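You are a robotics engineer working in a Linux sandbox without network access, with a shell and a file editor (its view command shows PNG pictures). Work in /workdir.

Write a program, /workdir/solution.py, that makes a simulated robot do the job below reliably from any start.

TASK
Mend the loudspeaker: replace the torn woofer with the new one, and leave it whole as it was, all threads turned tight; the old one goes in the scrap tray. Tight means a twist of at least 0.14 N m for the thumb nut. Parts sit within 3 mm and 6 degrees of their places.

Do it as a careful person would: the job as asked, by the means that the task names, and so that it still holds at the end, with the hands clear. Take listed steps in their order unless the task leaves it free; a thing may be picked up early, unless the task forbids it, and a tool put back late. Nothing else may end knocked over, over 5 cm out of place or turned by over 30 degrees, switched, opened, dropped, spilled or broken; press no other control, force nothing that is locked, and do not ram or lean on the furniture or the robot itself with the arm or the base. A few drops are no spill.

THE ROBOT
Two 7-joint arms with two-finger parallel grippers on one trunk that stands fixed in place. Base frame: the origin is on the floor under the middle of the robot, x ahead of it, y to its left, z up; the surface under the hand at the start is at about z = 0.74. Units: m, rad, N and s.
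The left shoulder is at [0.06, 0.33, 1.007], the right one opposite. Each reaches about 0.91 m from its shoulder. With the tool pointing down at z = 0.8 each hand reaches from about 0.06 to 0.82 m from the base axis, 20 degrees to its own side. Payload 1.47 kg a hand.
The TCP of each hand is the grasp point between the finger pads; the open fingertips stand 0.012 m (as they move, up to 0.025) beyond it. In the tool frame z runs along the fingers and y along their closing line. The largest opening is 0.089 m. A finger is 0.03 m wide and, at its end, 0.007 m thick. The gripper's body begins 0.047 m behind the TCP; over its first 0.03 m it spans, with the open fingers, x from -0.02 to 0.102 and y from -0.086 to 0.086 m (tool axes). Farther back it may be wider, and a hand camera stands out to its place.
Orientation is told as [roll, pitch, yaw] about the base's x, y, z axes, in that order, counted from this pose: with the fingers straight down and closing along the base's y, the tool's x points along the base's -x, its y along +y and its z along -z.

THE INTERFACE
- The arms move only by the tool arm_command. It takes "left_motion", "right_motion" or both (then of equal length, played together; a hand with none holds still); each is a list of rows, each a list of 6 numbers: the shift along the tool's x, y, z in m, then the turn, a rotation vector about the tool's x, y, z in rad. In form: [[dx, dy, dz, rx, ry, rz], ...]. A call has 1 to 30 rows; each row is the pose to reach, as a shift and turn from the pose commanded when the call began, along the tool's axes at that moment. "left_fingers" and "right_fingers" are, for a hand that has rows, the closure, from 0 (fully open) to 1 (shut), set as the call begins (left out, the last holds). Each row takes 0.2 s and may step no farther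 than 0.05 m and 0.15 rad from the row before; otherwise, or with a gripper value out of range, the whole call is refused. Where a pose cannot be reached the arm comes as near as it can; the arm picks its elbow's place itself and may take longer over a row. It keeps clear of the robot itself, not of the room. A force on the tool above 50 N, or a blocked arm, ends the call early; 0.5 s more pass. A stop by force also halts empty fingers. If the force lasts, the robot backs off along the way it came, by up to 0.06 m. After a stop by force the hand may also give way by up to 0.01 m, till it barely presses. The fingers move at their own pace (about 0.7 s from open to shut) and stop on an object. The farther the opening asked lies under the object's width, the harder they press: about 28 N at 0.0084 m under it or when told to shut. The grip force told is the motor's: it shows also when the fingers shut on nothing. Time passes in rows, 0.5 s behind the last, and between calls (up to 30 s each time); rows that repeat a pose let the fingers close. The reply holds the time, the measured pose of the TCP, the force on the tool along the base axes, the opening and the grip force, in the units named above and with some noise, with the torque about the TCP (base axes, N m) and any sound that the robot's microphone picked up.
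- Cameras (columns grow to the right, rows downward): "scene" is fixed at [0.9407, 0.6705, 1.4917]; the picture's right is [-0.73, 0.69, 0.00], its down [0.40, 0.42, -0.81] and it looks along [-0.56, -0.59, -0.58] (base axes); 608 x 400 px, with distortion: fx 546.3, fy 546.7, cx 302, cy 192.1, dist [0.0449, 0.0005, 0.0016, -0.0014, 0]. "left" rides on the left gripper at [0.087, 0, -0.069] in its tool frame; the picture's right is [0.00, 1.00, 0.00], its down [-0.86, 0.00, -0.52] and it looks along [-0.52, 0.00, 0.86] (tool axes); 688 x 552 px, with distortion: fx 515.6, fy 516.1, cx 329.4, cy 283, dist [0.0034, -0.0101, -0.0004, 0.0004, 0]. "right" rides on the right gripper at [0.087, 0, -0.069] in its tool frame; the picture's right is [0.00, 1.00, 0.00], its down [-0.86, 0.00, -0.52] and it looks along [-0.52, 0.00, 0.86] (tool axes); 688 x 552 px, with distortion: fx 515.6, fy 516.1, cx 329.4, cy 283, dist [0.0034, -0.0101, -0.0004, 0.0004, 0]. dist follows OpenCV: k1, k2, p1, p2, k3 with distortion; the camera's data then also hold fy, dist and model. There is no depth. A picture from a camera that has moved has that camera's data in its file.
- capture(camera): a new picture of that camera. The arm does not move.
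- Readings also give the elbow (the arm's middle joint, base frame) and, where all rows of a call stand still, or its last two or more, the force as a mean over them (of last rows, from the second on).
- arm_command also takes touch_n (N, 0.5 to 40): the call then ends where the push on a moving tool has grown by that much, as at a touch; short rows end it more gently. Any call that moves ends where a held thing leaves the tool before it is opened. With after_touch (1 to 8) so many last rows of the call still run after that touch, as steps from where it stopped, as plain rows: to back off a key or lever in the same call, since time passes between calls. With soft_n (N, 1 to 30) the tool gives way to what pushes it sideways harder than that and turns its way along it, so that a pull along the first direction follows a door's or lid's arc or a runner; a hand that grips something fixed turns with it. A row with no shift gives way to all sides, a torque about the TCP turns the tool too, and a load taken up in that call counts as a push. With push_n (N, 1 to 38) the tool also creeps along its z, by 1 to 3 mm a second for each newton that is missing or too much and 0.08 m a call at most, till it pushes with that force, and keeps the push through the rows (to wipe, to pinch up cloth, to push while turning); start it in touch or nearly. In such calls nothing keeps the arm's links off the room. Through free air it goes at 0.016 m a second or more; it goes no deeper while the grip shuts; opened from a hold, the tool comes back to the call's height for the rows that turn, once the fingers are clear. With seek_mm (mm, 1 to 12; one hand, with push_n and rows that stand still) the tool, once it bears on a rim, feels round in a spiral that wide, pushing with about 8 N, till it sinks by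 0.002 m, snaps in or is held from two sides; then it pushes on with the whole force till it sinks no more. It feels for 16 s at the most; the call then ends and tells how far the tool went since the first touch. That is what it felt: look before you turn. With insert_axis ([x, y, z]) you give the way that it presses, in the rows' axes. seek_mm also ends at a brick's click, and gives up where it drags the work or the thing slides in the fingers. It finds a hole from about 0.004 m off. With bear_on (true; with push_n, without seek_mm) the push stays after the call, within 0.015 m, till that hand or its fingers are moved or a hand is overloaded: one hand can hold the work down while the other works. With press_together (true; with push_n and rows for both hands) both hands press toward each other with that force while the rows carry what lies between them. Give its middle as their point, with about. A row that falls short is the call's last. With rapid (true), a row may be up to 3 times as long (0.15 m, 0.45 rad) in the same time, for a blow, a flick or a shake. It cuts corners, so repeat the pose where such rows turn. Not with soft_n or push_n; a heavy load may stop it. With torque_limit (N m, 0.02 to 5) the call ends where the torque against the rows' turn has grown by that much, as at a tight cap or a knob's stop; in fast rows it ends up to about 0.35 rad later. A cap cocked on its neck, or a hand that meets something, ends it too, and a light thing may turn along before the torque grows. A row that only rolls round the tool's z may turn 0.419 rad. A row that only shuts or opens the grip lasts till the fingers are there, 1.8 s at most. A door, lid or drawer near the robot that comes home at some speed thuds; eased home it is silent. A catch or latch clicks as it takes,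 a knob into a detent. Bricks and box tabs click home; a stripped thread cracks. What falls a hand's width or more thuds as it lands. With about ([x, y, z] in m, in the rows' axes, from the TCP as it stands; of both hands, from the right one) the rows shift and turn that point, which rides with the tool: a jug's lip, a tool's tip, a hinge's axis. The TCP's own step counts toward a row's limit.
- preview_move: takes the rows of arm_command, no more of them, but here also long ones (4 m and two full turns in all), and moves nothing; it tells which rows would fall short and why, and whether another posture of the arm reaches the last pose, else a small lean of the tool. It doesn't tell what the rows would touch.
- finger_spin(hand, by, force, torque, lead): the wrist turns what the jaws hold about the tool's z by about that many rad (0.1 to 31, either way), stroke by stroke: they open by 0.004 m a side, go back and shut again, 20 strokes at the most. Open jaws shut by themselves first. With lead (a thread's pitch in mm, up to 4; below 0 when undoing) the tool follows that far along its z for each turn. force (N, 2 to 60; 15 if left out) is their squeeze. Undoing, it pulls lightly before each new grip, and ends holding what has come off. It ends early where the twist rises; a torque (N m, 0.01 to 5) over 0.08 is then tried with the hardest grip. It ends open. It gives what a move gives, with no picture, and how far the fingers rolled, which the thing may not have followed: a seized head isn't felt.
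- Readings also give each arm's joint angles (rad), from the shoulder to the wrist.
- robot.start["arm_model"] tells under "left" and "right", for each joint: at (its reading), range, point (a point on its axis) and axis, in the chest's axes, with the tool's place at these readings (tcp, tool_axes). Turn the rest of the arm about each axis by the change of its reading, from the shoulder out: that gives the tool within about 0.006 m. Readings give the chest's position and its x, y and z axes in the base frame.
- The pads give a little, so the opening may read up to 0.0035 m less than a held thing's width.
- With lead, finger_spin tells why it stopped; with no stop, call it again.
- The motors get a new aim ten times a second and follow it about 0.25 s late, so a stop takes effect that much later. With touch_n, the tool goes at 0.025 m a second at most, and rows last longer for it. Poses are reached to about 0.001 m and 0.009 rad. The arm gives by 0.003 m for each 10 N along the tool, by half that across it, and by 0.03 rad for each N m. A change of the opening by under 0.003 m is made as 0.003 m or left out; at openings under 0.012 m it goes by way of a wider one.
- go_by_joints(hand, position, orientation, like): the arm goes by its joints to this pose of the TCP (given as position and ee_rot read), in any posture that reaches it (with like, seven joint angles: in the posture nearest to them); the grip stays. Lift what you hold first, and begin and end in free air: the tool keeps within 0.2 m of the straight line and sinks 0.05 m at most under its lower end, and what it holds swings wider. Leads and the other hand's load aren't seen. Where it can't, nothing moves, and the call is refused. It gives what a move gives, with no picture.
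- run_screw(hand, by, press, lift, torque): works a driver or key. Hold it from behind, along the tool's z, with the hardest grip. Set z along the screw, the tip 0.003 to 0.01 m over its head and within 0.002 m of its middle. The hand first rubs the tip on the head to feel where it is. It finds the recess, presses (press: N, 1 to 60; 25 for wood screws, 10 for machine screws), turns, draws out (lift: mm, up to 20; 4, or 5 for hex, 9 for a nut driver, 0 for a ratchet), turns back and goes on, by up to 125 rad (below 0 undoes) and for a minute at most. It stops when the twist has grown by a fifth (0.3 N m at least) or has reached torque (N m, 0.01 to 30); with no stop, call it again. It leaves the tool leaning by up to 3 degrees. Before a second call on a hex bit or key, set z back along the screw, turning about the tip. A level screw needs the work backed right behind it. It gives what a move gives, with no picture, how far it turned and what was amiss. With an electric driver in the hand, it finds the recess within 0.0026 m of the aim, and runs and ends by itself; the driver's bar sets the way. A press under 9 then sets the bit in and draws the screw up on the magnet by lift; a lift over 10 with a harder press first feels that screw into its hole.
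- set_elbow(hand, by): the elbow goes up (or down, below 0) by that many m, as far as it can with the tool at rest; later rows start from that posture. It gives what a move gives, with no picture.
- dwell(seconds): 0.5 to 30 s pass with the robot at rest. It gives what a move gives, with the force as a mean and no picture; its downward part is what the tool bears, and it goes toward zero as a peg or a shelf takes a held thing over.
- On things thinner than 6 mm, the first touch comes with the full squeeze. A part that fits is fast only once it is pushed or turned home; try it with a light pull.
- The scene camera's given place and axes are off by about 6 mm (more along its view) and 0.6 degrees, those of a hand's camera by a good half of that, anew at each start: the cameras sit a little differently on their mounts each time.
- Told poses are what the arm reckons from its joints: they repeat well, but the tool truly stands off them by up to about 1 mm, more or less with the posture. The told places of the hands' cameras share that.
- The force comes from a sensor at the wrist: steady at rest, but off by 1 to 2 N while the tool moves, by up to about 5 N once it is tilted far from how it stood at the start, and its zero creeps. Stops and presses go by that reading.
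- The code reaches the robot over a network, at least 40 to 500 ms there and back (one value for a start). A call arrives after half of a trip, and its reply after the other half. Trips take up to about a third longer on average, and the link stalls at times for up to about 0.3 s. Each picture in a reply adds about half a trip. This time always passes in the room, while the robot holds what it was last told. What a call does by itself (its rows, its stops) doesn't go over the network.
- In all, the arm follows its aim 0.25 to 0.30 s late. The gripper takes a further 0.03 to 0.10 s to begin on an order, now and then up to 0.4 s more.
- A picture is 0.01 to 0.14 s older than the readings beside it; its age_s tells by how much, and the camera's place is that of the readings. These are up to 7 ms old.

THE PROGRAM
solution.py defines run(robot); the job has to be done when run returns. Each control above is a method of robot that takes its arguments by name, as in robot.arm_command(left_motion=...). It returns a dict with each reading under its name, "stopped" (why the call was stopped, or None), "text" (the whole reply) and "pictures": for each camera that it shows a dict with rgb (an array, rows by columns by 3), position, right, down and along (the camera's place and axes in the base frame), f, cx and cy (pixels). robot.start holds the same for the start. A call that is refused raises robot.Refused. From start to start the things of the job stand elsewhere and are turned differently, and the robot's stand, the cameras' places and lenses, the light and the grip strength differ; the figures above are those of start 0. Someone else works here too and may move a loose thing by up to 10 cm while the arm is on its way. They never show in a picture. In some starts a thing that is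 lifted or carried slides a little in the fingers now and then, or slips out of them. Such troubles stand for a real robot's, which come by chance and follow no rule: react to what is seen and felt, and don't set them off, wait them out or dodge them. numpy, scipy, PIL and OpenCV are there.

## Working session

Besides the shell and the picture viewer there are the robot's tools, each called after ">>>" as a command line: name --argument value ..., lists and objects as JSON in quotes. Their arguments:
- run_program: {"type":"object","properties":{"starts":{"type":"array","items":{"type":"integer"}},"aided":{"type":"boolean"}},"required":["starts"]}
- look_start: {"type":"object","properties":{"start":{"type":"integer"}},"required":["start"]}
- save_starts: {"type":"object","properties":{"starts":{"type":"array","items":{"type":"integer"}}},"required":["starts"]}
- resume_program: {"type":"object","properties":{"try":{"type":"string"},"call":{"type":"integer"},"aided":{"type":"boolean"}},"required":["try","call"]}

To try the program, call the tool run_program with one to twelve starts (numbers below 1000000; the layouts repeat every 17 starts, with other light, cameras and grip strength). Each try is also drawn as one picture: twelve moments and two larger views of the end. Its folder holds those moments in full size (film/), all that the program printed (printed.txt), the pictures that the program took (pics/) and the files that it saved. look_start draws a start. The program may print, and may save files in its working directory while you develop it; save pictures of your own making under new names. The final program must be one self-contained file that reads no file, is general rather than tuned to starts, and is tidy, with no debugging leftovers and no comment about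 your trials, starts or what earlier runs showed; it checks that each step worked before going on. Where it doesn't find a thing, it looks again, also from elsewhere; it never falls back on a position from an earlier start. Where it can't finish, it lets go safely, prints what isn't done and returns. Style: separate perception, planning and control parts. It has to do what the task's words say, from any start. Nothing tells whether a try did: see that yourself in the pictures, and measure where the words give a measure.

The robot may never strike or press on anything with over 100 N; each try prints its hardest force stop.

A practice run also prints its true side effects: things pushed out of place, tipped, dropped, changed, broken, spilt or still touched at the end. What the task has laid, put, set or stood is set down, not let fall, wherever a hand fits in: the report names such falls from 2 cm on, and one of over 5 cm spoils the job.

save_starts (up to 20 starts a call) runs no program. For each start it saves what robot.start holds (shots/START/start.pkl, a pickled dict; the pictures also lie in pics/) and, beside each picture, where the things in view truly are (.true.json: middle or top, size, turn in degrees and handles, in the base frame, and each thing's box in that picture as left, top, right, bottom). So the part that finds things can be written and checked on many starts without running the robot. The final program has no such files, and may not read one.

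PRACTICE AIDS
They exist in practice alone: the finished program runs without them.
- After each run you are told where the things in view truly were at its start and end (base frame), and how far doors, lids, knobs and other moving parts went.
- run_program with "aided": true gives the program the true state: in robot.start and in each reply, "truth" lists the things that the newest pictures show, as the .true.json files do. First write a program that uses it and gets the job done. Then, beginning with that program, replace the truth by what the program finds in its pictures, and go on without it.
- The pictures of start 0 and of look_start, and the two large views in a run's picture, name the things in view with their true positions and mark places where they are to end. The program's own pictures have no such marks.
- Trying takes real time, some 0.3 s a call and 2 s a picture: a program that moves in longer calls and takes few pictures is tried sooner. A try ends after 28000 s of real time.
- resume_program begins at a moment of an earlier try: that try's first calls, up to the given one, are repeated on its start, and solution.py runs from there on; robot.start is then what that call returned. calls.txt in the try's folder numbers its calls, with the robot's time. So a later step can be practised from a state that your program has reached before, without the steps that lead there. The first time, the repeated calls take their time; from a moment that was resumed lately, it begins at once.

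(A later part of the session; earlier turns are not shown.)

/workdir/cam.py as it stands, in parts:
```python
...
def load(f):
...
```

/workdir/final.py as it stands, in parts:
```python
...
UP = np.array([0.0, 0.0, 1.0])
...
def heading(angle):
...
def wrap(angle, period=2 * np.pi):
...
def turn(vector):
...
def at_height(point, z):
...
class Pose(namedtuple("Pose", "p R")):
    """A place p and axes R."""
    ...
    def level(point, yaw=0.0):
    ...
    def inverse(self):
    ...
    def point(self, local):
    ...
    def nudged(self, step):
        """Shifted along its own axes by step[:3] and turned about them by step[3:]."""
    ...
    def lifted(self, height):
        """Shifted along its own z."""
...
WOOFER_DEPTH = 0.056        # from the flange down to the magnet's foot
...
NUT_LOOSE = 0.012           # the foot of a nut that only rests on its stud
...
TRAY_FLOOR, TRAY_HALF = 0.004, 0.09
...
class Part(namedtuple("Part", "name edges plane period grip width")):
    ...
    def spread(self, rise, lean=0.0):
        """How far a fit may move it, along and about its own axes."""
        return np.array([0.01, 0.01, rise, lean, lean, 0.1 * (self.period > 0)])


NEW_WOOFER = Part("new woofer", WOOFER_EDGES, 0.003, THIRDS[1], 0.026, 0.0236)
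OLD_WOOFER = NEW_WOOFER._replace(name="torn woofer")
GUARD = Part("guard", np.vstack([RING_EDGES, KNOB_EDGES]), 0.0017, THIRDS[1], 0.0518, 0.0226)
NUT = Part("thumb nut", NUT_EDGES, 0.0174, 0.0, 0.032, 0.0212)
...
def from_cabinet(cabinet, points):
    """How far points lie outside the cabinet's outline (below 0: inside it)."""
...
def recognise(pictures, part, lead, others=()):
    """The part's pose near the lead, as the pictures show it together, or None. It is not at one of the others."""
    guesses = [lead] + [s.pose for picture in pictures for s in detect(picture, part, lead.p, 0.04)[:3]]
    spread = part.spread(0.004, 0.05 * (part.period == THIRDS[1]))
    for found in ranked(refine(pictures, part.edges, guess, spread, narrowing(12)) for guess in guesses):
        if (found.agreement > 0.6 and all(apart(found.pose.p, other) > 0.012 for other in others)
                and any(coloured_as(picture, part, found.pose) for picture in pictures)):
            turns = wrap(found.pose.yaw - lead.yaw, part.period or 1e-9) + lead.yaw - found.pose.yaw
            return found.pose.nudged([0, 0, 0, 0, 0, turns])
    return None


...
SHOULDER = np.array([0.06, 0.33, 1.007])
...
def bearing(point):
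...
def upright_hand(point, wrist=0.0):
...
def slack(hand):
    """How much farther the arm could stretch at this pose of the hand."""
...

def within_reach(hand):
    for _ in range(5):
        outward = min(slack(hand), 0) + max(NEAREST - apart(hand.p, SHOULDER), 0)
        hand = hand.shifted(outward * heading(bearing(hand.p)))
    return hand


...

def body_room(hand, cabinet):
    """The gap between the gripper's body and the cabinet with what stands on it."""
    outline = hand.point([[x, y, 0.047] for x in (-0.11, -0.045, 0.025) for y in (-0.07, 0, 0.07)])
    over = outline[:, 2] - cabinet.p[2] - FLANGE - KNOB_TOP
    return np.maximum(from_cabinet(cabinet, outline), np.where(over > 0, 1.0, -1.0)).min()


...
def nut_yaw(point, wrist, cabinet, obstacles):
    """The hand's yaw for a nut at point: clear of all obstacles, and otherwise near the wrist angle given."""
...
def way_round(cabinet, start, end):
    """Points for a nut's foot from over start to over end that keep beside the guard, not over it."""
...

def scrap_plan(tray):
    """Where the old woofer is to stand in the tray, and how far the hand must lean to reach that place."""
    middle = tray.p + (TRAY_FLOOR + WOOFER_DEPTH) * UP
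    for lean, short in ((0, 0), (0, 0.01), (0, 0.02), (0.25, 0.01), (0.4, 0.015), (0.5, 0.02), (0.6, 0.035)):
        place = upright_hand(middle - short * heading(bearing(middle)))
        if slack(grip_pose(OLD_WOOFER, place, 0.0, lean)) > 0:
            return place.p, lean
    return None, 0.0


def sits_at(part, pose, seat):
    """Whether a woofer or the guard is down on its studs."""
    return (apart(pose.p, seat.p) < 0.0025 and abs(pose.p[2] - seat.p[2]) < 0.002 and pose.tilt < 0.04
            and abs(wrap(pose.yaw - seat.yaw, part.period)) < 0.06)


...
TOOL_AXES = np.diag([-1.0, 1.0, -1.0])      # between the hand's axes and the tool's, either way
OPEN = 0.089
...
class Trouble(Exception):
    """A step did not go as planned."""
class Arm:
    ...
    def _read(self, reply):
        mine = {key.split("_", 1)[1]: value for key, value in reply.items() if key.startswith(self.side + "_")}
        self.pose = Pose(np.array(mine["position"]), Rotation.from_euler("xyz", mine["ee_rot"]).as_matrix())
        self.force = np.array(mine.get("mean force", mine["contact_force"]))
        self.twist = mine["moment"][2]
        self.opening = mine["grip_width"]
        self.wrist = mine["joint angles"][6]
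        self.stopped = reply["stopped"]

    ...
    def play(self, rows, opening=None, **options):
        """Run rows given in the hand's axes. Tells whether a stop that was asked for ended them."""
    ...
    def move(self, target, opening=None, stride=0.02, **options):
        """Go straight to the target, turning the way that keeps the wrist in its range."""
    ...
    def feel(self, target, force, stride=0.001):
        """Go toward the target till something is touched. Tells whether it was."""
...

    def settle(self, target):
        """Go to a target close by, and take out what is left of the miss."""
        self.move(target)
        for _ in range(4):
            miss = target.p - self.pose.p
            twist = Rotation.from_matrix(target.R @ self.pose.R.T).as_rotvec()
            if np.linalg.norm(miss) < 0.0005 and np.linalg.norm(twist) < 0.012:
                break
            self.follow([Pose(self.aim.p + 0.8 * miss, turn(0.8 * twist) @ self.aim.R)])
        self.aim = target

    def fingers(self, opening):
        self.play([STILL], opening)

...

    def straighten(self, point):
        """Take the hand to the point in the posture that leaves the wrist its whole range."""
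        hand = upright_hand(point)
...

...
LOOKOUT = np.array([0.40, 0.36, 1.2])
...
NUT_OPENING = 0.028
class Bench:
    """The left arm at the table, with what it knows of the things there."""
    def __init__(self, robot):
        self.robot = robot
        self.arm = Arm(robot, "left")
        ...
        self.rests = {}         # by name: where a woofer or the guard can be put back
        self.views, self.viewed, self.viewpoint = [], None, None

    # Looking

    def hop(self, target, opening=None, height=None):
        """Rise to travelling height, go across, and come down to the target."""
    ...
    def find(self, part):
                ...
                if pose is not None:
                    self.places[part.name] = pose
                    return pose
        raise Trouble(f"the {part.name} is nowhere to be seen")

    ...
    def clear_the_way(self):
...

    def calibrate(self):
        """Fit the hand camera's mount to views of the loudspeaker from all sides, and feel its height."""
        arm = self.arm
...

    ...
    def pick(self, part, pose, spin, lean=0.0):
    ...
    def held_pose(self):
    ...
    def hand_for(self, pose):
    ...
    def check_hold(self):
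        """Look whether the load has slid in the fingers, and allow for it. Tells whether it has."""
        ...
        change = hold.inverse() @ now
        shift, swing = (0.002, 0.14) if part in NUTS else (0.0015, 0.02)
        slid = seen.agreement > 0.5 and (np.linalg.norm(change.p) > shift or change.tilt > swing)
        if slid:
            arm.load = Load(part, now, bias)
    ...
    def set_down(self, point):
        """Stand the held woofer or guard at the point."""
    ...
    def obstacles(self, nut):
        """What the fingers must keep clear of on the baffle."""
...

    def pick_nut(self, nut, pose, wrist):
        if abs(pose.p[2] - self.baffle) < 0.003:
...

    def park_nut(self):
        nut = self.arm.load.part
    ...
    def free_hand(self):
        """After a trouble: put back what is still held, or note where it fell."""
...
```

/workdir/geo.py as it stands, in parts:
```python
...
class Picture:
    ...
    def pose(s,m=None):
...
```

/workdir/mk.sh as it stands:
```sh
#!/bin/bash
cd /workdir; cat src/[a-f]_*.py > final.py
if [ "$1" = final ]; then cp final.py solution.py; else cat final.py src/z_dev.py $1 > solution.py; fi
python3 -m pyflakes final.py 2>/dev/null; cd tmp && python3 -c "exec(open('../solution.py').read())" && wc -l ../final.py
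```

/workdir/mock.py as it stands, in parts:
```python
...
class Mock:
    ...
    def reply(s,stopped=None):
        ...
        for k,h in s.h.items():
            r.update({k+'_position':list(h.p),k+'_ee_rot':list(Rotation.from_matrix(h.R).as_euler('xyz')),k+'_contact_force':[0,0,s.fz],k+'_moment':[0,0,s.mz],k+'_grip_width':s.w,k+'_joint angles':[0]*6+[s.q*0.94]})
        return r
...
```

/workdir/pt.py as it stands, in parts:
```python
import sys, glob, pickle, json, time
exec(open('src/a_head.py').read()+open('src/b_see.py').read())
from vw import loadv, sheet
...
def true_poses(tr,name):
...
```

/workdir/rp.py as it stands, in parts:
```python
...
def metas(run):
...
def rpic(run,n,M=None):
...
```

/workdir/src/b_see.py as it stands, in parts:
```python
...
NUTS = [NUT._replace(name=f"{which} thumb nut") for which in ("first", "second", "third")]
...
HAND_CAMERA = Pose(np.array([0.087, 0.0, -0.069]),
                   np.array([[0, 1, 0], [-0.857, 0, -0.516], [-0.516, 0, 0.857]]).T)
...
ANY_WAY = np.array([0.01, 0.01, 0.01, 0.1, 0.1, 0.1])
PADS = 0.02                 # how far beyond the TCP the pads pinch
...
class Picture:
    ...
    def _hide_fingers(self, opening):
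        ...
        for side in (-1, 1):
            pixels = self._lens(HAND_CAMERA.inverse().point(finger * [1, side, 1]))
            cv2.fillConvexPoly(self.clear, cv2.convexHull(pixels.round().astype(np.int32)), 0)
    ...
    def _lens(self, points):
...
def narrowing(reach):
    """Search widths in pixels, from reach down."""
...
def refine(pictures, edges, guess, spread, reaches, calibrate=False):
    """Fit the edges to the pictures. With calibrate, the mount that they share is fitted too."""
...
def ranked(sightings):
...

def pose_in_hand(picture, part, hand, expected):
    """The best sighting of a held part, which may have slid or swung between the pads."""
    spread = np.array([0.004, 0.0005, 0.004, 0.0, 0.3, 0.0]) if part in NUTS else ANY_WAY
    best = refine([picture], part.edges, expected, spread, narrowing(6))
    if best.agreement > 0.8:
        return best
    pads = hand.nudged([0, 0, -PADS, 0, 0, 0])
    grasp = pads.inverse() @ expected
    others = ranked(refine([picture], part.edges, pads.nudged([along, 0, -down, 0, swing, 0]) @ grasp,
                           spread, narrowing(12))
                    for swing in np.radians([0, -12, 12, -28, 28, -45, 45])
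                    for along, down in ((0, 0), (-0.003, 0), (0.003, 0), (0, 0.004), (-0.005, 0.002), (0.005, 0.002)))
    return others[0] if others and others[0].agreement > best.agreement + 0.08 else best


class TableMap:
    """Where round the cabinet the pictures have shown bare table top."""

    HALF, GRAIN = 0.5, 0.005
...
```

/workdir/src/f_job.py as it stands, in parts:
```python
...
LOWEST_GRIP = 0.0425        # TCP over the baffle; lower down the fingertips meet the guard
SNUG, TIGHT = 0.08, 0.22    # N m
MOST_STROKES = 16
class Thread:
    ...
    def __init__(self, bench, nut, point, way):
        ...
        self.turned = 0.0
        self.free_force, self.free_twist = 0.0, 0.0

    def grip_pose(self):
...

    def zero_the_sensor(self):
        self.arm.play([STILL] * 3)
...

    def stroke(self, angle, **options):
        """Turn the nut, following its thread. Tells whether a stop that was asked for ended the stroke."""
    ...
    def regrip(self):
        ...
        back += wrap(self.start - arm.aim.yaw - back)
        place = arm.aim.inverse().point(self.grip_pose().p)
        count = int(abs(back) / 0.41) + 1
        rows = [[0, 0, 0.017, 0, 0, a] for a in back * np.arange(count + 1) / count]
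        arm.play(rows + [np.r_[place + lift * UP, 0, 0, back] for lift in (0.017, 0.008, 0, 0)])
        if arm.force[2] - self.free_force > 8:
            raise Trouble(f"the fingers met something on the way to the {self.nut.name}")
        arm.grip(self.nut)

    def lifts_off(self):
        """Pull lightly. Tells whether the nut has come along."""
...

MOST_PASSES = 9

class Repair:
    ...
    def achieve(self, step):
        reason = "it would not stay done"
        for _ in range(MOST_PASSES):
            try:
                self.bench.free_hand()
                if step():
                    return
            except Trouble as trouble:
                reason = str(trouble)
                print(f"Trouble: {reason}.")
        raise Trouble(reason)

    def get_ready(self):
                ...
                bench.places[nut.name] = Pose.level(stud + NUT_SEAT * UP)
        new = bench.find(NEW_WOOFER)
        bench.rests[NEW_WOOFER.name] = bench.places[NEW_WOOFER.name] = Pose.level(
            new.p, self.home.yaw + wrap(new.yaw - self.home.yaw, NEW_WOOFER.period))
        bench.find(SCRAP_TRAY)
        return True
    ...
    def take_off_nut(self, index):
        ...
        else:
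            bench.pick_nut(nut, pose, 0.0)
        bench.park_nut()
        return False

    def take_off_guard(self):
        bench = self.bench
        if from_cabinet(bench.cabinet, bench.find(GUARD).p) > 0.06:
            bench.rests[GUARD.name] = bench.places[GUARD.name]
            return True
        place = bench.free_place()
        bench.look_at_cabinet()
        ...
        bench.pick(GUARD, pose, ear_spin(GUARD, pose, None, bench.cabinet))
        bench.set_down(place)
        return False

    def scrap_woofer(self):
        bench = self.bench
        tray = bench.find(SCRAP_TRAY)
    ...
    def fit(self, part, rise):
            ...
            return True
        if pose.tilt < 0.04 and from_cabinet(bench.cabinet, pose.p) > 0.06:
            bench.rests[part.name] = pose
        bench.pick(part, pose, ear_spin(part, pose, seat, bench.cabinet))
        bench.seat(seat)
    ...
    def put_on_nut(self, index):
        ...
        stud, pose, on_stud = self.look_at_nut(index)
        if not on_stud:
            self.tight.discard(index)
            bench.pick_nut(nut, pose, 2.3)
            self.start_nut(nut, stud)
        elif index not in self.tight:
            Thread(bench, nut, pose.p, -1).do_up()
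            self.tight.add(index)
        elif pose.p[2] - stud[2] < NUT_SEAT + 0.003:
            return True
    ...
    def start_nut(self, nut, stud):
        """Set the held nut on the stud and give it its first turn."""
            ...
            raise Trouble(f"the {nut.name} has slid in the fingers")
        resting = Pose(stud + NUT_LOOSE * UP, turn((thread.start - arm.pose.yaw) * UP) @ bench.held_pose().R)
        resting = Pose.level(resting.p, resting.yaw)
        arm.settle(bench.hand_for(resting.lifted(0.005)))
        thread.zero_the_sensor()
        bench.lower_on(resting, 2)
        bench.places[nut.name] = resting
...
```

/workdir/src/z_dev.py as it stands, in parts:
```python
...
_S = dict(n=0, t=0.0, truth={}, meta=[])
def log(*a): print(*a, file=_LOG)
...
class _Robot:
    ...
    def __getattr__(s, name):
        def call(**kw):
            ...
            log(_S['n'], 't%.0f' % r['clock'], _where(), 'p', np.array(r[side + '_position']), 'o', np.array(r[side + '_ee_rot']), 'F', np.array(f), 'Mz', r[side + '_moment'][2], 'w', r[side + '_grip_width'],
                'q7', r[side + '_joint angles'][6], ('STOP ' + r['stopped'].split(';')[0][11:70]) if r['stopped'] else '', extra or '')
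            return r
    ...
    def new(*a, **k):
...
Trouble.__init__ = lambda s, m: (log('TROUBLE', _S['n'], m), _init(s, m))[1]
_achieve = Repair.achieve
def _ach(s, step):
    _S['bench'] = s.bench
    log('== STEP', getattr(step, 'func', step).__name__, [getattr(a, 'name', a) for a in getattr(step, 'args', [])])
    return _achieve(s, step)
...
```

```bash
cd /workdir && python3 - <<'E'
def sub(f,a,b,n=1):
    s=open(f).read(); assert s.count(a)>=1,(f,a); assert n==0 or s.count(a)==n,(f,a,s.count(a)); open(f,'w').write(s.replace(a,b))
f='src/b_see.py'
sub(f,"self._lens(HAND_CAMERA.inverse().point(finger * [1, side, 1]))","self._lens(HAND_CAMERA.nudged(self.mount).inverse().point(finger * [1, side, 1]))")
s=open(f).read()
i=s.index('def pose_in_hand'); j=s.index('class TableMap')
s=s[:i]+'''def pose_in_hand(picture, part, hand, expected):
    """The best sighting of a held part, which may have slid or swung between the pads.

    Of a nut, the one view tells only how far down it sits.
    """
    spread = np.array([0.0001, 0.0001, 0.004, 0, 0, 0]) if part in NUTS else ANY_WAY
    best = refine([picture], part.edges, expected, spread, narrowing(6))
    if best.agreement > 0.8:
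        return best
    pads = hand.nudged([0, 0, -PADS, 0, 0, 0])
    grasp = pads.inverse() @ expected
    swings = [0] if part in NUTS else np.radians([0, -12, 12, -28, 28, -45, 45])
    others = ranked(refine([picture], part.edges, pads.nudged([0, 0, -down, 0, swing, 0]) @ grasp, spread, narrowing(9))
                    for swing in swings for down in (0, 0.003, 0.006, 0.009))
    return others[0] if others and others[0].agreement > best.agreement + 0.08 else best


'''+s[j:]
open(f,'w').write(s)
E
cat > t16.py <<'E'
exec(open('rp.py').read())
for run in sorted(glob.glob('runs/009_*')):
    run=run[5:]; M=metas(run); out=[]
    ns=list(M)
    for k,n in enumerate(ns):
        m=M[n]
        if m['load'] and 'nut' in m['load'][0] and 'check_hold' in m['where']:
            hold=Pose(*m['load'][1]); r=[]
            for q in (ns[k-1],n):
                hand=Pose(*M[q]['pose']); e=hand@hold
                s=pose_in_hand(rpic(run,q,M),NUTS[0],hand,e)
                t=min(true_poses(M[q]['truth'],'thumb nut'),key=lambda t:np.linalg.norm(t[0].p-e.p))
                r.append(((s.pose.p-e.p)[2]*1000,s.agreement,(t[0].p-e.p)[2]*1000,t[1]))
            out.append('%d: %.1f>%.1f a%.2f>%.2f (%.0f t%d)'%(n,r[0][0],r[1][0],r[0][1],r[1][1],r[1][2]-r[0][2],r[1][3]))
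    print(run,' | '.join(out))
E
python3 t16.py
```

```text
009_start10 361: 0.1>-0.3 a0.83>0.76 (0 t0) | 390: 0.1>-3.7 a0.80>0.74 (-4 t2) | 417: 0.3>0.0 a0.83>0.80 (0 t0) | 509: -0.6>-0.5 a0.77>0.72 (1 t0) | 536: -0.1>0.0 a0.76>0.74 (1 t0)
009_start13 
009_start14 373: -0.1>-0.0 a0.84>0.72 (0 t0) | 458: -0.5>0.3 a0.73>0.62 (0 t1) | 544: -0.9>-0.6 a0.67>0.76 (0 t0)
009_start17 370: 0.2>-0.3 a0.79>0.74 (-0 t0) | 459: -0.7>0.2 a0.76>0.68 (0 t0) | 553: -0.1>0.1 a0.68>0.71 (0 t1)
009_start18 384: 0.1>0.2 a0.81>0.71 (-0 t0) | 472: -0.3>-0.7 a0.81>0.87 (0 t0) | 559: -0.2>-0.2 a0.86>0.62 (-0 t1) | 584: 0.1>-0.3 a0.82>0.73 (-0 t0) | 613: -0.2>-0.6 a0.69>0.67 (-0 t0) | 644: -0.5>-0.5 a0.65>0.63 (-0 t3) | 674: -0.5>-0.2 a0.81>0.67 (-0 t0)
009_start2 359: -0.1>-0.1 a0.76>0.84 (1 t1) | 446: -0.0>0.2 a0.74>0.76 (0 t0) | 533: -0.2>0.0 a0.84>0.63 (0 t0)
009_start20 352: -0.3>-0.5 a0.77>0.69 (0 t0) | 432: -0.3>-0.3 a0.66>0.58 (-1 t0) | 523: -0.1>-0.1 a0.67>0.60 (0 t0)
009_start25 378: 0.3>-0.4 a0.80>0.78 (-0 t1) | 471: 0.2>-0.5 a0.70>0.60 (0 t1) | 563: -0.1>-0.6 a0.69>0.85 (0 t1)
009_start29 431: -0.3>-0.2 a0.68>0.58 (-0 t0) | 523: -0.4>2.7 a0.64>0.72 (3 t0) | 556: 0.1>-0.4 a0.77>0.73 (-0 t1) | 585: 0.1>-0.3 a0.65>0.64 (0 t1) | 615: -0.8>-0.3 a0.77>0.60 (1 t0) | 646: 0.6>0.6 a0.73>0.63 (1 t0) | 731: 0.0>-0.6 a0.58>0.66 (-1 t0)
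009_start32 386: 0.0>-0.1 a0.71>0.74 (0 t0) | 416: -0.0>-0.3 a0.74>0.76 (0 t0) | 501: -0.3>-0.6 a0.66>0.72 (-0 t0) | 585: 0.1>-0.5 a0.82>0.70 (-0 t0)
009_start33 377: 0.2>-0.3 a0.89>0.77 (0 t0) | 457: -0.2>-0.3 a0.63>0.65 (0 t0) | 546: -0.6>-0.2 a0.85>0.69 (1 t0)
009_start7 407: -0.1>-0.4 a0.76>0.83 (-1 t0) | 502: 0.6>0.7 a0.76>0.78 (-1 t1) | 593: -0.2>-0.3 a0.82>0.72 (0 t0)
```

```bash
cd /workdir && cat > tmp/x1.py <<'E'
def run(robot):
    b = Bench(robot); a = b.arm
    b.clear_the_way()
    a.move(upright_hand(np.array([0.36, 0.15, 0.98])))
    first = True
    for z in (0.894, 0.79):
      for y in (-0.05, 0.1, 0.2, 0.35):
        for x in (0.2, 0.24, 0.26, 0.28, 0.3):
            s = ''
            for w in np.linspace(-2.4, 2.4, 9):
                h = upright_hand(np.array([x, y, z]), w)
                rows = []
                for pose in (upright_hand(np.array([x, y, 0.98]), w / 2), upright_hand(np.array([x, y, 0.98]), w), h):
                    st = a.aim.inverse() @ pose
                    rows.append((np.reshape(np.r_[st.p, Rotation.from_matrix(st.R).as_rotvec()], (2, 3)) @ TOOL_AXES).ravel().tolist())
                r = robot.preview_move(left_motion=rows)
                t = r['text']
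                if first or ('body' in t and x == 0.2 and y == 0.1 and w == 0): log({k: v for k, v in r.items() if k != 'pictures'}); first = False
                s += 'B' if 'body' in t else 'S' if 'short' in t.split('\n')[0] else '.'
            log(z, y, x, s)
E
./mk.sh tmp/x1.py
```

```text
1386 ../final.py
```

>>> run_program --starts '[3]' --aided true

```text
start 3: the program ran to its end; ended at 191 s after 363 calls; force stops 0; side effects: none; picture: runs/010_start3/film.png
truly, at the start (base frame, m): speaker cabinet middle [0.561, 0.077, 0.807], turned -79.0 degrees; new woofer middle [0.525, 0.349, 0.781], turned -111.0 degrees; wire guard middle [0.555, 0.111, 0.884], turned -79.0 degrees; thumb nut middle [0.565, 0.057, 0.877], turned -79.0 degrees; thumb nut middle [0.601, 0.159, 0.877], turned -79.0 degrees; thumb nut middle [0.494, 0.139, 0.877], turned -79.0 degrees; torn woofer middle [0.555, 0.111, 0.843], turned -79.0 degrees; scrap tray top [0.566, -0.199, 0.744], turned -83.0 degrees
truly, at the end (base frame, m): speaker cabinet middle [0.561, 0.077, 0.807], turned -79.0 degrees; new woofer middle [0.525, 0.349, 0.781], turned -111.0 degrees; wire guard middle [0.555, 0.111, 0.884], turned -79.0 degrees; thumb nut middle [0.565, 0.057, 0.877], turned -79.0 degrees; thumb nut middle [0.601, 0.159, 0.877], turned -79.0 degrees; thumb nut middle [0.494, 0.139, 0.877], turned -79.0 degrees; torn woofer middle [0.555, 0.111, 0.843], turned -79.0 degrees; scrap tray top [0.566, -0.199, 0.744], turned -83.0 degrees; blue spares tray middle [0.528, 0.356, 0.746], turned -111.0 degrees
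```

```bash
cd /workdir && grep -v "^[0-9]* t[0-9]" runs/010_start3/log.txt | cut -c1-700; tail -5 runs/010_start3/log.txt | cut -c1-500; cat runs/010_start3/printed.txt | head
```

```text
{'stopped': None, 'text': 'every row is in reach', 'every row is in reach': '', 'truth': [{'name': 'speaker cabinet', 'centre': [0.561, 0.077, 0.807], 'size': [0.25, 0.155, 0.135], 'yaw': -79.0, 'tilt': 0, 'foot_top_z': [0.74, 0.875]}, {'name': 'new woofer', 'centre': [0.525, 0.349, 0.781], 'size': [0.128, 0.126, 0.075], 'yaw': -111.0, 'tilt': 0, 'foot_top_z': [0.744, 0.819]}, {'name': 'wire guard', 'centre': [0.555, 0.111, 0.884], 'size': [0.128, 0.126, 0.037], 'yaw': -79.0, 'tilt': 0, 'foot_top_z': [0.866, 0.903]}, {'name': 'thumb nut', 'centre': [0.565, 0.057, 0.877], 'size': [0.022, 0.022, 0.018], 'yaw': -79.0, 'tilt': 0, 'foot_top_z': [0.868, 0.886]}, {'name': 'thumb nut', 'centre': [0.
0.894 -0.05 0.2 .........
0.894 -0.05 0.24 .........
0.894 -0.05 0.26 .........
0.894 -0.05 0.28 .........
0.894 -0.05 0.3 .........
0.894 0.1 0.2 .........
0.894 0.1 0.24 .........
0.894 0.1 0.26 .........
0.894 0.1 0.28 .........
0.894 0.1 0.3 .........
0.894 0.2 0.2 .........
0.894 0.2 0.24 .........
0.894 0.2 0.26 .........
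0.894 0.2 0.28 .........
0.894 0.2 0.3 .........
0.894 0.35 0.2 BB.....B.
0.894 0.35 0.24 .........
0.894 0.35 0.26 .........
0.894 0.35 0.28 .........
0.894 0.35 0.3 .........
0.79 -0.05 0.2 .........
0.79 -0.05 0.24 .........
0.79 -0.05 0.26 .........
0.79 -0.05 0.28 .........
0.79 -0.05 0.3 .........
0.79 0.1 0.2 .........
0.79 0.1 0.24 .........
0.79 0.1 0.26 .........
0.79 0.1 0.28 .........
0.79 0.1 0.3 .........
0.79 0.2 0.2 .........
0.79 0.2 0.24 .........
0.79 0.2 0.26 .........
0.79 0.2 0.28 .........
0.79 0.2 0.3 .........
0.79 0.35 0.2 BBBSSSBBB
0.79 0.35 0.24 .........
0.79 0.35 0.26 .........
0.79 0.35 0.28 .........
0.79 0.35 0.3 .........
0.79 0.35 0.2 BBBSSSBBB
0.79 0.35 0.24 .........
0.79 0.35 0.26 .........
0.79 0.35 0.28 .........
0.79 0.35 0.3 .........
```

```bash
cd /workdir && python3 - <<'E'
def sub(f,a,b,n=1):
    s=open(f).read(); assert s.count(a)>=1,(f,a); assert n==0 or s.count(a)==n,(f,a,s.count(a)); open(f,'w').write(s.replace(a,b))
def between(f,a,b,new):
    s=open(f).read(); i=s.index(a); j=s.index(b,i); open(f,'w').write(s[:i]+new+s[j:])
f='src/b_see.py'
sub(f,'''            turns = wrap(found.pose.yaw - lead.yaw, part.period or 1e-9) + lead.yaw - found.pose.yaw
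            return found.pose.nudged([0, 0, 0, 0, 0, turns])
''','''            return found.pose
''')
sub(f,'''        return np.array([0.01, 0.01, rise, lean, lean, 0.1 * (self.period > 0)])
''','''        return np.array([0.01, 0.01, rise, lean, lean, 0.1 * (self.period > 0)])

    def turned_like(self, pose, yaw):
        """Of the poses in which it looks the same as in this one, that nearest to the yaw."""
        return pose.nudged([0, 0, 0, 0, 0, yaw - pose.yaw + wrap(pose.yaw - yaw, self.period or 1e-9)])
''')

f='src/c_plan.py'
sub(f,'''def body_room(''','''def reaching_lean(part, point):
    """The least that the hand must lean to reach a part that stands at the point, or None."""
    leans = (0.0, 0.25, 0.4, 0.5, 0.6, 0.7)
    return next((lean for lean in leans if slack(grip_pose(part, upright_hand(point), 0.0, lean)) > -0.002), None)


def body_room(''')
between(f,'def scrap_plan','def sits_at','''def scrap_plan(tray):
    """Where the old woofer is to stand in the tray, and how far the hand must lean to reach that place."""
    middle = tray.p + (TRAY_FLOOR + WOOFER_DEPTH) * UP
    for short, most_lean in ((0.0, 0.0), (0.01, 0.0), (0.02, 0.6), (0.035, 0.7)):
        place = middle - short * heading(bearing(middle))
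        lean = reaching_lean(OLD_WOOFER, place)
        if lean is not None and lean <= most_lean:
            return place, lean
    return None, None


''')

f='src/d_arm.py'
between(f,'    def settle','    def fingers','''    def settle(self, target):
        """Go to a target close by, and take out what is left of the miss."""
        for gain in (1.0, 0.8, 0.6, 0.5):
            miss = target.p - self.pose.p
            twist = Rotation.from_matrix(target.R @ self.pose.R.T).as_rotvec()
            if np.linalg.norm(miss * [1, 1, 0.5]) < 0.0005 and np.linalg.norm(twist) < 0.012:
                break
            self.move(Pose(self.aim.p + gain * miss, turn(gain * twist) @ self.aim.R))
        self.aim = target

''')
sub(f,'''        self.force = np.array(mine.get("mean force", mine["contact_force"]))
''','''        self.elbow = np.array(mine["elbow"])
''')
sub(f,'''    def straighten(''','''    def elbow_swing(self):
        """How far the elbow has strayed from the upright plane through shoulder and hand."""
        return abs((self.elbow - SHOULDER) @ heading(bearing(self.pose.p) + np.pi / 2))

    def straighten(''')

f='src/e_bench.py'
sub(f,'''                    self.places[part.name] = pose
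                    return pose
''','''                    self.places[part.name] = part.turned_like(pose, self.places.get(part.name, pose).yaw)
                    return self.places[part.name]
''')
sub(f,'''        self.views, self.viewed, self.viewpoint = [], None, None
''','''        self.views, self.viewed, self.viewpoint = [], None, None
        self.setbacks = 0
''')
sub(f,'''    def calibrate(self):''','''    def mend_posture(self):
        if self.arm.elbow_swing() > 0.08:
            self.hop(upright_hand(LOOKOUT), OPEN)
            self.arm.straighten(LOOKOUT)

    def calibrate(self):''')
sub(f,'''        shift, swing = (0.002, 0.14) if part in NUTS else (0.0015, 0.02)
        slid = seen.agreement > 0.5 and (np.linalg.norm(change.p) > shift or change.tilt > swing)
''','''        slid = seen.agreement > 0.45 and (np.linalg.norm(change.p) > 0.0015 or change.tilt > 0.02)
''')
between(f,'    def pick_nut','    def park_nut','''    def pick_far(self, part, pose):
        """Pick up a part that stands too far off for an upright hand. Tells whether it does."""
        lean = reaching_lean(part, pose.p)
        if lean is None:
            raise Trouble(f"the {part.name} is out of reach")
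        if lean > 0:
            self.pick(part, pose, upright_hand(pose.p).yaw - pose.yaw, lean)
        return lean > 0

    def pick_nut(self, nut, pose, wrist):
        """After a setback the nut is taken from another side."""
        if abs(pose.p[2] - self.baffle) < 0.003:
            pose = Pose(at_height(pose.p, self.baffle), pose.R)
        yaw = nut_yaw(pose.p, wrist - self.setbacks % 3, self.cabinet, self.obstacles(nut))
        self.pick(nut, pose, yaw - pose.yaw)

    def upright_load(self, point, yaw):
        """The held part standing upright at the point, with the hand at the yaw given."""
        return Pose.level(point, yaw - self.arm.load.hold.inverse().yaw)

    def carry_nut(self, point, yaw):
        """Take the held nut round the guard to the point, where the hand has the yaw given."""
        arm = self.arm
        way = way_round(self.cabinet, self.held_pose().p, point)
        for index, waypoint in enumerate(way + [point]):
            hand = self.hand_for(self.upright_load(waypoint, yaw if index else arm.aim.yaw))
            if arm.feel(within_reach(hand, 0.01), 5, stride=0.005):
                self.check_hold()
                raise Trouble(f"the {arm.load.part.name} met something on its way")

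''')
sub('src/c_plan.py','''def within_reach(hand):
    for _ in range(5):
        outward = min(slack(hand), 0)''','''def within_reach(hand, extra=0.0):
    for _ in range(5):
        outward = min(slack(hand) + extra, 0)''')

f='src/f_job.py'
sub(f,'''        self.free_force, self.free_twist = 0.0, 0.0
''','''        self.free_twist = 0.0
''')
between(f,'    def zero_the_sensor','    def stroke','''    def come_down(self):
        arm, grip = self.arm, self.grip_pose()
        arm.settle(grip.lifted(CLEAR_OF_NUT))
        self.free_twist = arm.twist
        if arm.feel(grip, 6, stride=0.004) and arm.pose.p[2] > grip.p[2] + 0.002:
            raise Trouble(f"the fingers met something on the way to the {self.nut.name}")
        arm.grip(self.nut)

    def take_hold(self):
        self.bench.hop(self.grip_pose().lifted(0.03), NUT_OPENING)
        self.come_down()

''')
between(f,'        place = arm.aim.inverse().point(self.grip_pose().p)','    def lifts_off','''        count = int(abs(back) / 0.41) + 1
        arm.play([[0, 0, CLEAR_OF_NUT, 0, 0, a] for a in back * np.arange(count + 1) / count])
        self.come_down()

''')
sub(f,'SNUG, TIGHT =','CLEAR_OF_NUT = 0.017        # how far the hand rises from its grip to turn back\nSNUG, TIGHT =')
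sub(f,'''        thread.zero_the_sensor()
''','')
sub(f,'''        resting = Pose(stud + NUT_LOOSE * UP, turn((thread.start - arm.pose.yaw) * UP) @ bench.held_pose().R)
        resting = Pose.level(resting.p, resting.yaw)
''','''        resting = bench.upright_load(stud + NUT_LOOSE * UP, thread.start)
''')
sub(f,'MOST_PASSES = 9','MOST_PASSES = 12')
sub(f,'''                self.bench.free_hand()
                if step():
                    return
            except Trouble as trouble:
''','''                self.bench.free_hand()
                self.bench.mend_posture()
                if step():
                    return
            except Trouble as trouble:
                self.bench.setbacks += 1
''')
sub(f,'''        reason = "it would not stay done"
''','''        reason, self.bench.setbacks = "it would not stay done", 0
''')
sub(f,'''        new = bench.find(NEW_WOOFER)
        bench.rests[NEW_WOOFER.name] = bench.places[NEW_WOOFER.name] = Pose.level(
            new.p, self.home.yaw + wrap(new.yaw - self.home.yaw, NEW_WOOFER.period))
''','''        new = NEW_WOOFER.turned_like(bench.find(NEW_WOOFER), self.home.yaw)
        bench.rests[NEW_WOOFER.name] = bench.places[NEW_WOOFER.name] = new
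''')
sub(f,'''        if pose.tilt < 0.04 and from_cabinet(bench.cabinet, pose.p) > 0.06:
            bench.rests[part.name] = pose
''','''        if bench.pick_far(part, pose):
            bench.set_down(bench.rests[part.name].p)
            return False
        if pose.tilt < 0.04 and from_cabinet(bench.cabinet, pose.p) > 0.06:
            bench.rests[part.name] = pose
''')
sub(f,'''        if from_cabinet(bench.cabinet, bench.find(GUARD).p) > 0.06:
            bench.rests[GUARD.name] = bench.places[GUARD.name]
            return True
''','''        if from_cabinet(bench.cabinet, bench.find(GUARD).p) > 0.06:
            return True
''')
sub(f,'''        bench.set_down(place)
        return False

    def scrap''','''        bench.set_down(place)
        bench.rests[GUARD.name] = bench.places[GUARD.name]
        return False

    def scrap''')
sub(f,'NUT_SEAT + 0.003:','NUT_SEAT + 0.0015:')
sub(f,'''        if not on_stud:
            self.tight.discard(index)
            bench.pick_nut(nut, pose, 2.3)
            self.start_nut(nut, stud)
''','''        if not on_stud:
            self.tight.discard(index)
            if bench.pick_far(nut, pose):
                bench.park_nut()
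            else:
                bench.pick_nut(nut, pose, 2.3)
                self.start_nut(nut, stud)
''')
sub(f,'''        else:
            bench.pick_nut(nut, pose, 0.0)
''','''        elif not bench.pick_far(nut, pose):
            bench.pick_nut(nut, pose, 1.0)
''')
sub('src/z_dev.py',"'q7', r[side + '_joint angles'][6],","'q7', r[side + '_joint angles'][6], 'es %.2f' % ((np.array(r['left_elbow']) - SHOULDER) @ heading(bearing(r['left_position']) + np.pi / 2)),")
sub('mock.py',"k+'_grip_width':s.w","k+'_elbow':list(SHOULDER),k+'_grip_width':s.w")
E
./mk.sh && python3 mock.py 2>&1 | grep -v mended | cut -c1-150| head -30;  python3 mock.py 0.01 2>&1 | grep -v "mended\|slipped" | cut -c1-150| head -40
python3 - <<'E'
exec(open('/workdir/final.py').read())
for part,z in ((GUARD,0.74),(NUT,0.74),(NUT,0.862),(OLD_WOOFER,0.8)):
    print(part.name,[(d,reaching_lean(part,np.array([0.06+d,0.33,z]))) for d in (0.68,0.69,0.7,0.71,0.72,0.75,0.8,0.83,0.86,0.88)])
E
```

```text
1420 ../final.py
0 t 983 calls 481 pics 78 air 56 slack -0.000 q 2.63 [-0.5  -0.45 -0.47] old off 0.000 0.0 0.0 0.0
1 t 1015 calls 502 pics 78 air 54 slack -0.000 q 2.63 [-0.44 -0.49 -0.47] old off 0.000 0.0 0.0 0.0
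2 t 1005 calls 501 pics 78 air 53 slack -0.000 q 2.63 [-0.45 -0.49 -0.47] old off 0.000 0.0 -0.0 -0.0
3 t 976 calls 482 pics 78 air 53 slack -0.001 q 2.63 [-0.47 -0.46 -0.47] old off 0.020 0.0 0.0 0.0
4 t 1015 calls 504 pics 78 air 54 slack -0.000 q 2.63 [-0.46 -0.49 -0.47] old off 0.000 0.0 0.0 -0.0
5 t 980 calls 482 pics 78 air 54 slack 0.039 q 2.63 [-0.47 -0.46 -0.47] old off 0.000 0.0 0.0 0.0
6 t 997 calls 485 pics 78 air 55 slack 0.011 q 2.63 [-0.49 -0.47 -0.52] old off 0.000 0.0 -0.0 -0.0
7 t 988 calls 481 pics 78 air 55 slack 0.030 q 2.63 [-0.48 -0.47 -0.47] old off 0.000 0.0 -0.0 0.0
8 t 1003 calls 494 pics 78 air 54 slack -0.000 q 2.63 [-0.47 -0.49 -0.47] old off 0.000 0.0 0.0 0.0
9 t 1000 calls 497 pics 78 air 54 slack -0.000 q 2.63 [-0.6  -0.49 -0.47] old off 0.000 0.0 0.0 0.0
10 t 1010 calls 501 pics 78 air 53 slack 0.040 q 2.63 [-0.47 -0.44 -0.53] old off 0.000 0.0 0.0 0.0
11 t 1005 calls 499 pics 78 air 54 slack -0.000 q 2.63 [-0.56 -0.47 -0.47] old off 0.000 0.0 0.0 0.0
12 t 1012 calls 503 pics 78 air 54 slack -0.005 q 2.63 [-0.47 -0.48 -0.47] old off 0.010 0.0 0.0 0.0
13 t 983 calls 482 pics 78 air 54 slack -0.010 q 2.63 [-0.47 -0.46 -0.47] old off 0.020 0.5 0.0 0.0
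14 t 976 calls 483 pics 78 air 55 slack 0.024 q 2.63 [-0.47 -0.49 -0.47] old off 0.000 0.0 0.0 0.0
15 t 1019 calls 496 pics 81 air 65 slack -0.000 q 2.73 [-0.45 -0.47 -0.45] old off 0.000 0.0 -0.0 -0.0
16 t 995 calls 484 pics 78 air 53 slack -0.003 q 2.63 [-0.52 -0.47 -0.47] old off 0.010 0.0 0.0 0.0
0 t 1044 calls 503 pics 92 air 50 slack -0.000 q 2.63 [-0.5  -0.45 -0.47] old off 0.000 0.0 0.0 0.0
1 t 1091 calls 534 pics 94 air 56 slack -0.000 q 2.63 [-0.44 -0.49 -0.47] old off 0.000 0.0 0.0 0.0
2 t 1105 calls 545 pics 102 air 56 slack -0.000 q 2.63 [-0.45 -0.49 -0.47] old off 0.000 0.0 -0.0 0.0
3 t 1026 calls 506 pics 87 air 52 slack -0.001 q 2.63 [-0.47 -0.46 -0.47] old off 0.020 0.0 0.0 0.0
4 t 1019 calls 504 pics 80 air 51 slack -0.000 q 2.63 [-0.46 -0.49 -0.47] old off 0.000 0.0 0.0 0.0
5 t 1078 calls 518 pics 102 air 51 slack 0.026 q 2.63 [-0.47 -0.46 -0.47] old off 0.024 0.0 -0.0 -0.0
6 t 1015 calls 488 pics 83 air 53 slack 0.011 q 2.63 [-0.49 -0.47 -0.52] old off 0.000 0.0 -0.0 0.0
7 t 1029 calls 497 pics 89 air 52 slack 0.030 q 2.63 [-0.48 -0.47 -0.47] old off 0.024 0.0 0.0 -0.0
8 t 1003 calls 494 pics 78 air 54 slack -0.000 q 2.63 [-0.47 -0.49 -0.47] old off 0.000 0.0 0.0 0.0
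9 t 1099 calls 533 pics 99 air 56 slack -0.000 q 2.63 [-0.6  -0.49 -0.47] old off 0.000 0.0 0.0 0.0
10 t 1010 calls 501 pics 78 air 53 slack 0.040 q 2.63 [-0.47 -0.44 -0.53] old off 0.000 0.0 0.0 0.0
11 t 1005 calls 499 pics 78 air 54 slack -0.000 q 2.63 [-0.56 -0.47 -0.47] old off 0.000 0.0 0.0 0.0
12 t 1064 calls 521 pics 93 air 48 slack -0.005 q 2.63 [-0.47 -0.48 -0.47] old off 0.010 0.0 0.0 0.0
13 t 1058 calls 514 pics 95 air 47 slack -0.010 q 2.63 [-0.47 -0.46 -0.47] old off 0.020 0.5 -0.0 0.0
14 t 1040 calls 509 pics 93 air 53 slack 0.017 q 2.63 [-0.47 -0.49 -0.47] old off 0.000 0.0 0.0 0.0
15 t 1101 calls 528 pics 97 air 69 slack -0.000 q 2.68 [-0.45 -0.47 -0.45] old off 0.000 0.0 -0.0 -0.0
16 t 1015 calls 489 pics 82 air 47 slack -0.003 q 2.63 [-0.52 -0.47 -0.47] old off 0.010 0.0 0.0 0.0
guard [(0.68, 0.0), (0.69, 0.0), (0.7, 0.0), (0.71, 0.0), (0.72, 0.0), (0.75, 0.25), (0.8, 0.4), (0.83, 0.5), (0.86, 0.7), (0.88, None)]
thumb nut [(0.68, 0.0), (0.69, 0.0), (0.7, 0.0), (0.71, 0.0), (0.72, 0.0), (0.75, 0.25), (0.8, 0.4), (0.83, 0.5), (0.86, 0.7), (0.88, None)]
thumb nut [(0.68, 0.0), (0.69, 0.0), (0.7, 0.0), (0.71, 0.25), (0.72, 0.25), (0.75, 0.25), (0.8, 0.4), (0.83, 0.5), (0.86, 0.7), (0.88, None)]
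torn woofer [(0.68, 0.0), (0.69, 0.0), (0.7, 0.0), (0.71, 0.0), (0.72, 0.25), (0.75, 0.25), (0.8, 0.4), (0.83, 0.5), (0.86, 0.7), (0.88, None)]
```

```bash
cd /workdir && python3 - <<'E'
exec(open('tmp/sub.py').read()) if False else None
open('tmp/sub.py','w').write('''
def sub(f,a,b,n=1):
    s=open(f).read(); assert s.count(a)>=1,(f,a); assert n==0 or s.count(a)==n,(f,a,s.count(a)); open(f,'w').write(s.replace(a,b))
def between(f,a,b,new):
    s=open(f).read(); i=s.index(a); j=s.index(b,i); open(f,'w').write(s[:i]+new+s[j:])
A,B,C,D,E,F,Z=['src/'+n+'.py' for n in ('a_head','b_see','c_plan','d_arm','e_bench','f_job','z_dev')]
''')
exec(open('tmp/sub.py').read())
between(C,'    leans = (0.0, 0.25','def body_room','''    for lean in (0.0, 0.25, 0.4, 0.5, 0.6, 0.7):
        if slack(grip_pose(part, upright_hand(point), 0.0, lean).lifted(0.04)) > -0.005:
            return lean
    return None


''')
sub(Z,"_achieve = Repair.achieve","""_mend = Bench.mend_posture
def _mp(b):
    r = _S['repair']
    _S.setdefault('states', {})[_S['n']] = dict(mount=b.arm.mount, baffle=b.baffle, cabinet=b.cabinet and tuple(b.cabinet), places={k: tuple(v) for k, v in b.places.items()}, rests={k: tuple(v) for k, v in b.rests.items()}, home=r.home and tuple(r.home), tight=set(r.tight), step=_S['step'])
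    pickle.dump(_S['states'], open('states.pkl', 'wb'))
    log('-- pass after call', _S['n'])
    return _mend(b)
Bench.mend_posture = _mp
_achieve = Repair.achieve""")
sub(Z,"    _S['bench'] = s.bench\n","    _S['bench'] = s.bench; _S['repair'] = s; _S['step'] = _S.get('step', -1) + 1\n")
E
./mk.sh && python3 mock.py 2>&1 | grep -v mended | cut -c1-150| awk '{print $1,$3,$11,$(NF-3),$(NF-2)}' | tr '\n' ';'
```

```text
1422 ../final.py
0 983 -0.000 0.000 0.0;1 1015 -0.000 0.000 0.0;2 1005 -0.000 0.000 0.0;3 976 -0.001 0.020 0.0;4 1015 -0.000 0.000 0.0;5 980 0.039 0.000 0.0;6 997 0.011 0.000 0.0;7 988 0.030 0.000 0.0;8 1003 -0.000 0.000 0.0;9 1000 -0.000 0.000 0.0;10 1010 0.040 0.000 0.0;11 1005 -0.000 0.000 0.0;12 1012 -0.000 0.020 0.0;13 983 -0.013 0.020 0.4;14 976 0.024 0.000 0.0;15 1019 -0.000 0.000 0.0;16 995 -0.003 0.010 0.0;
```

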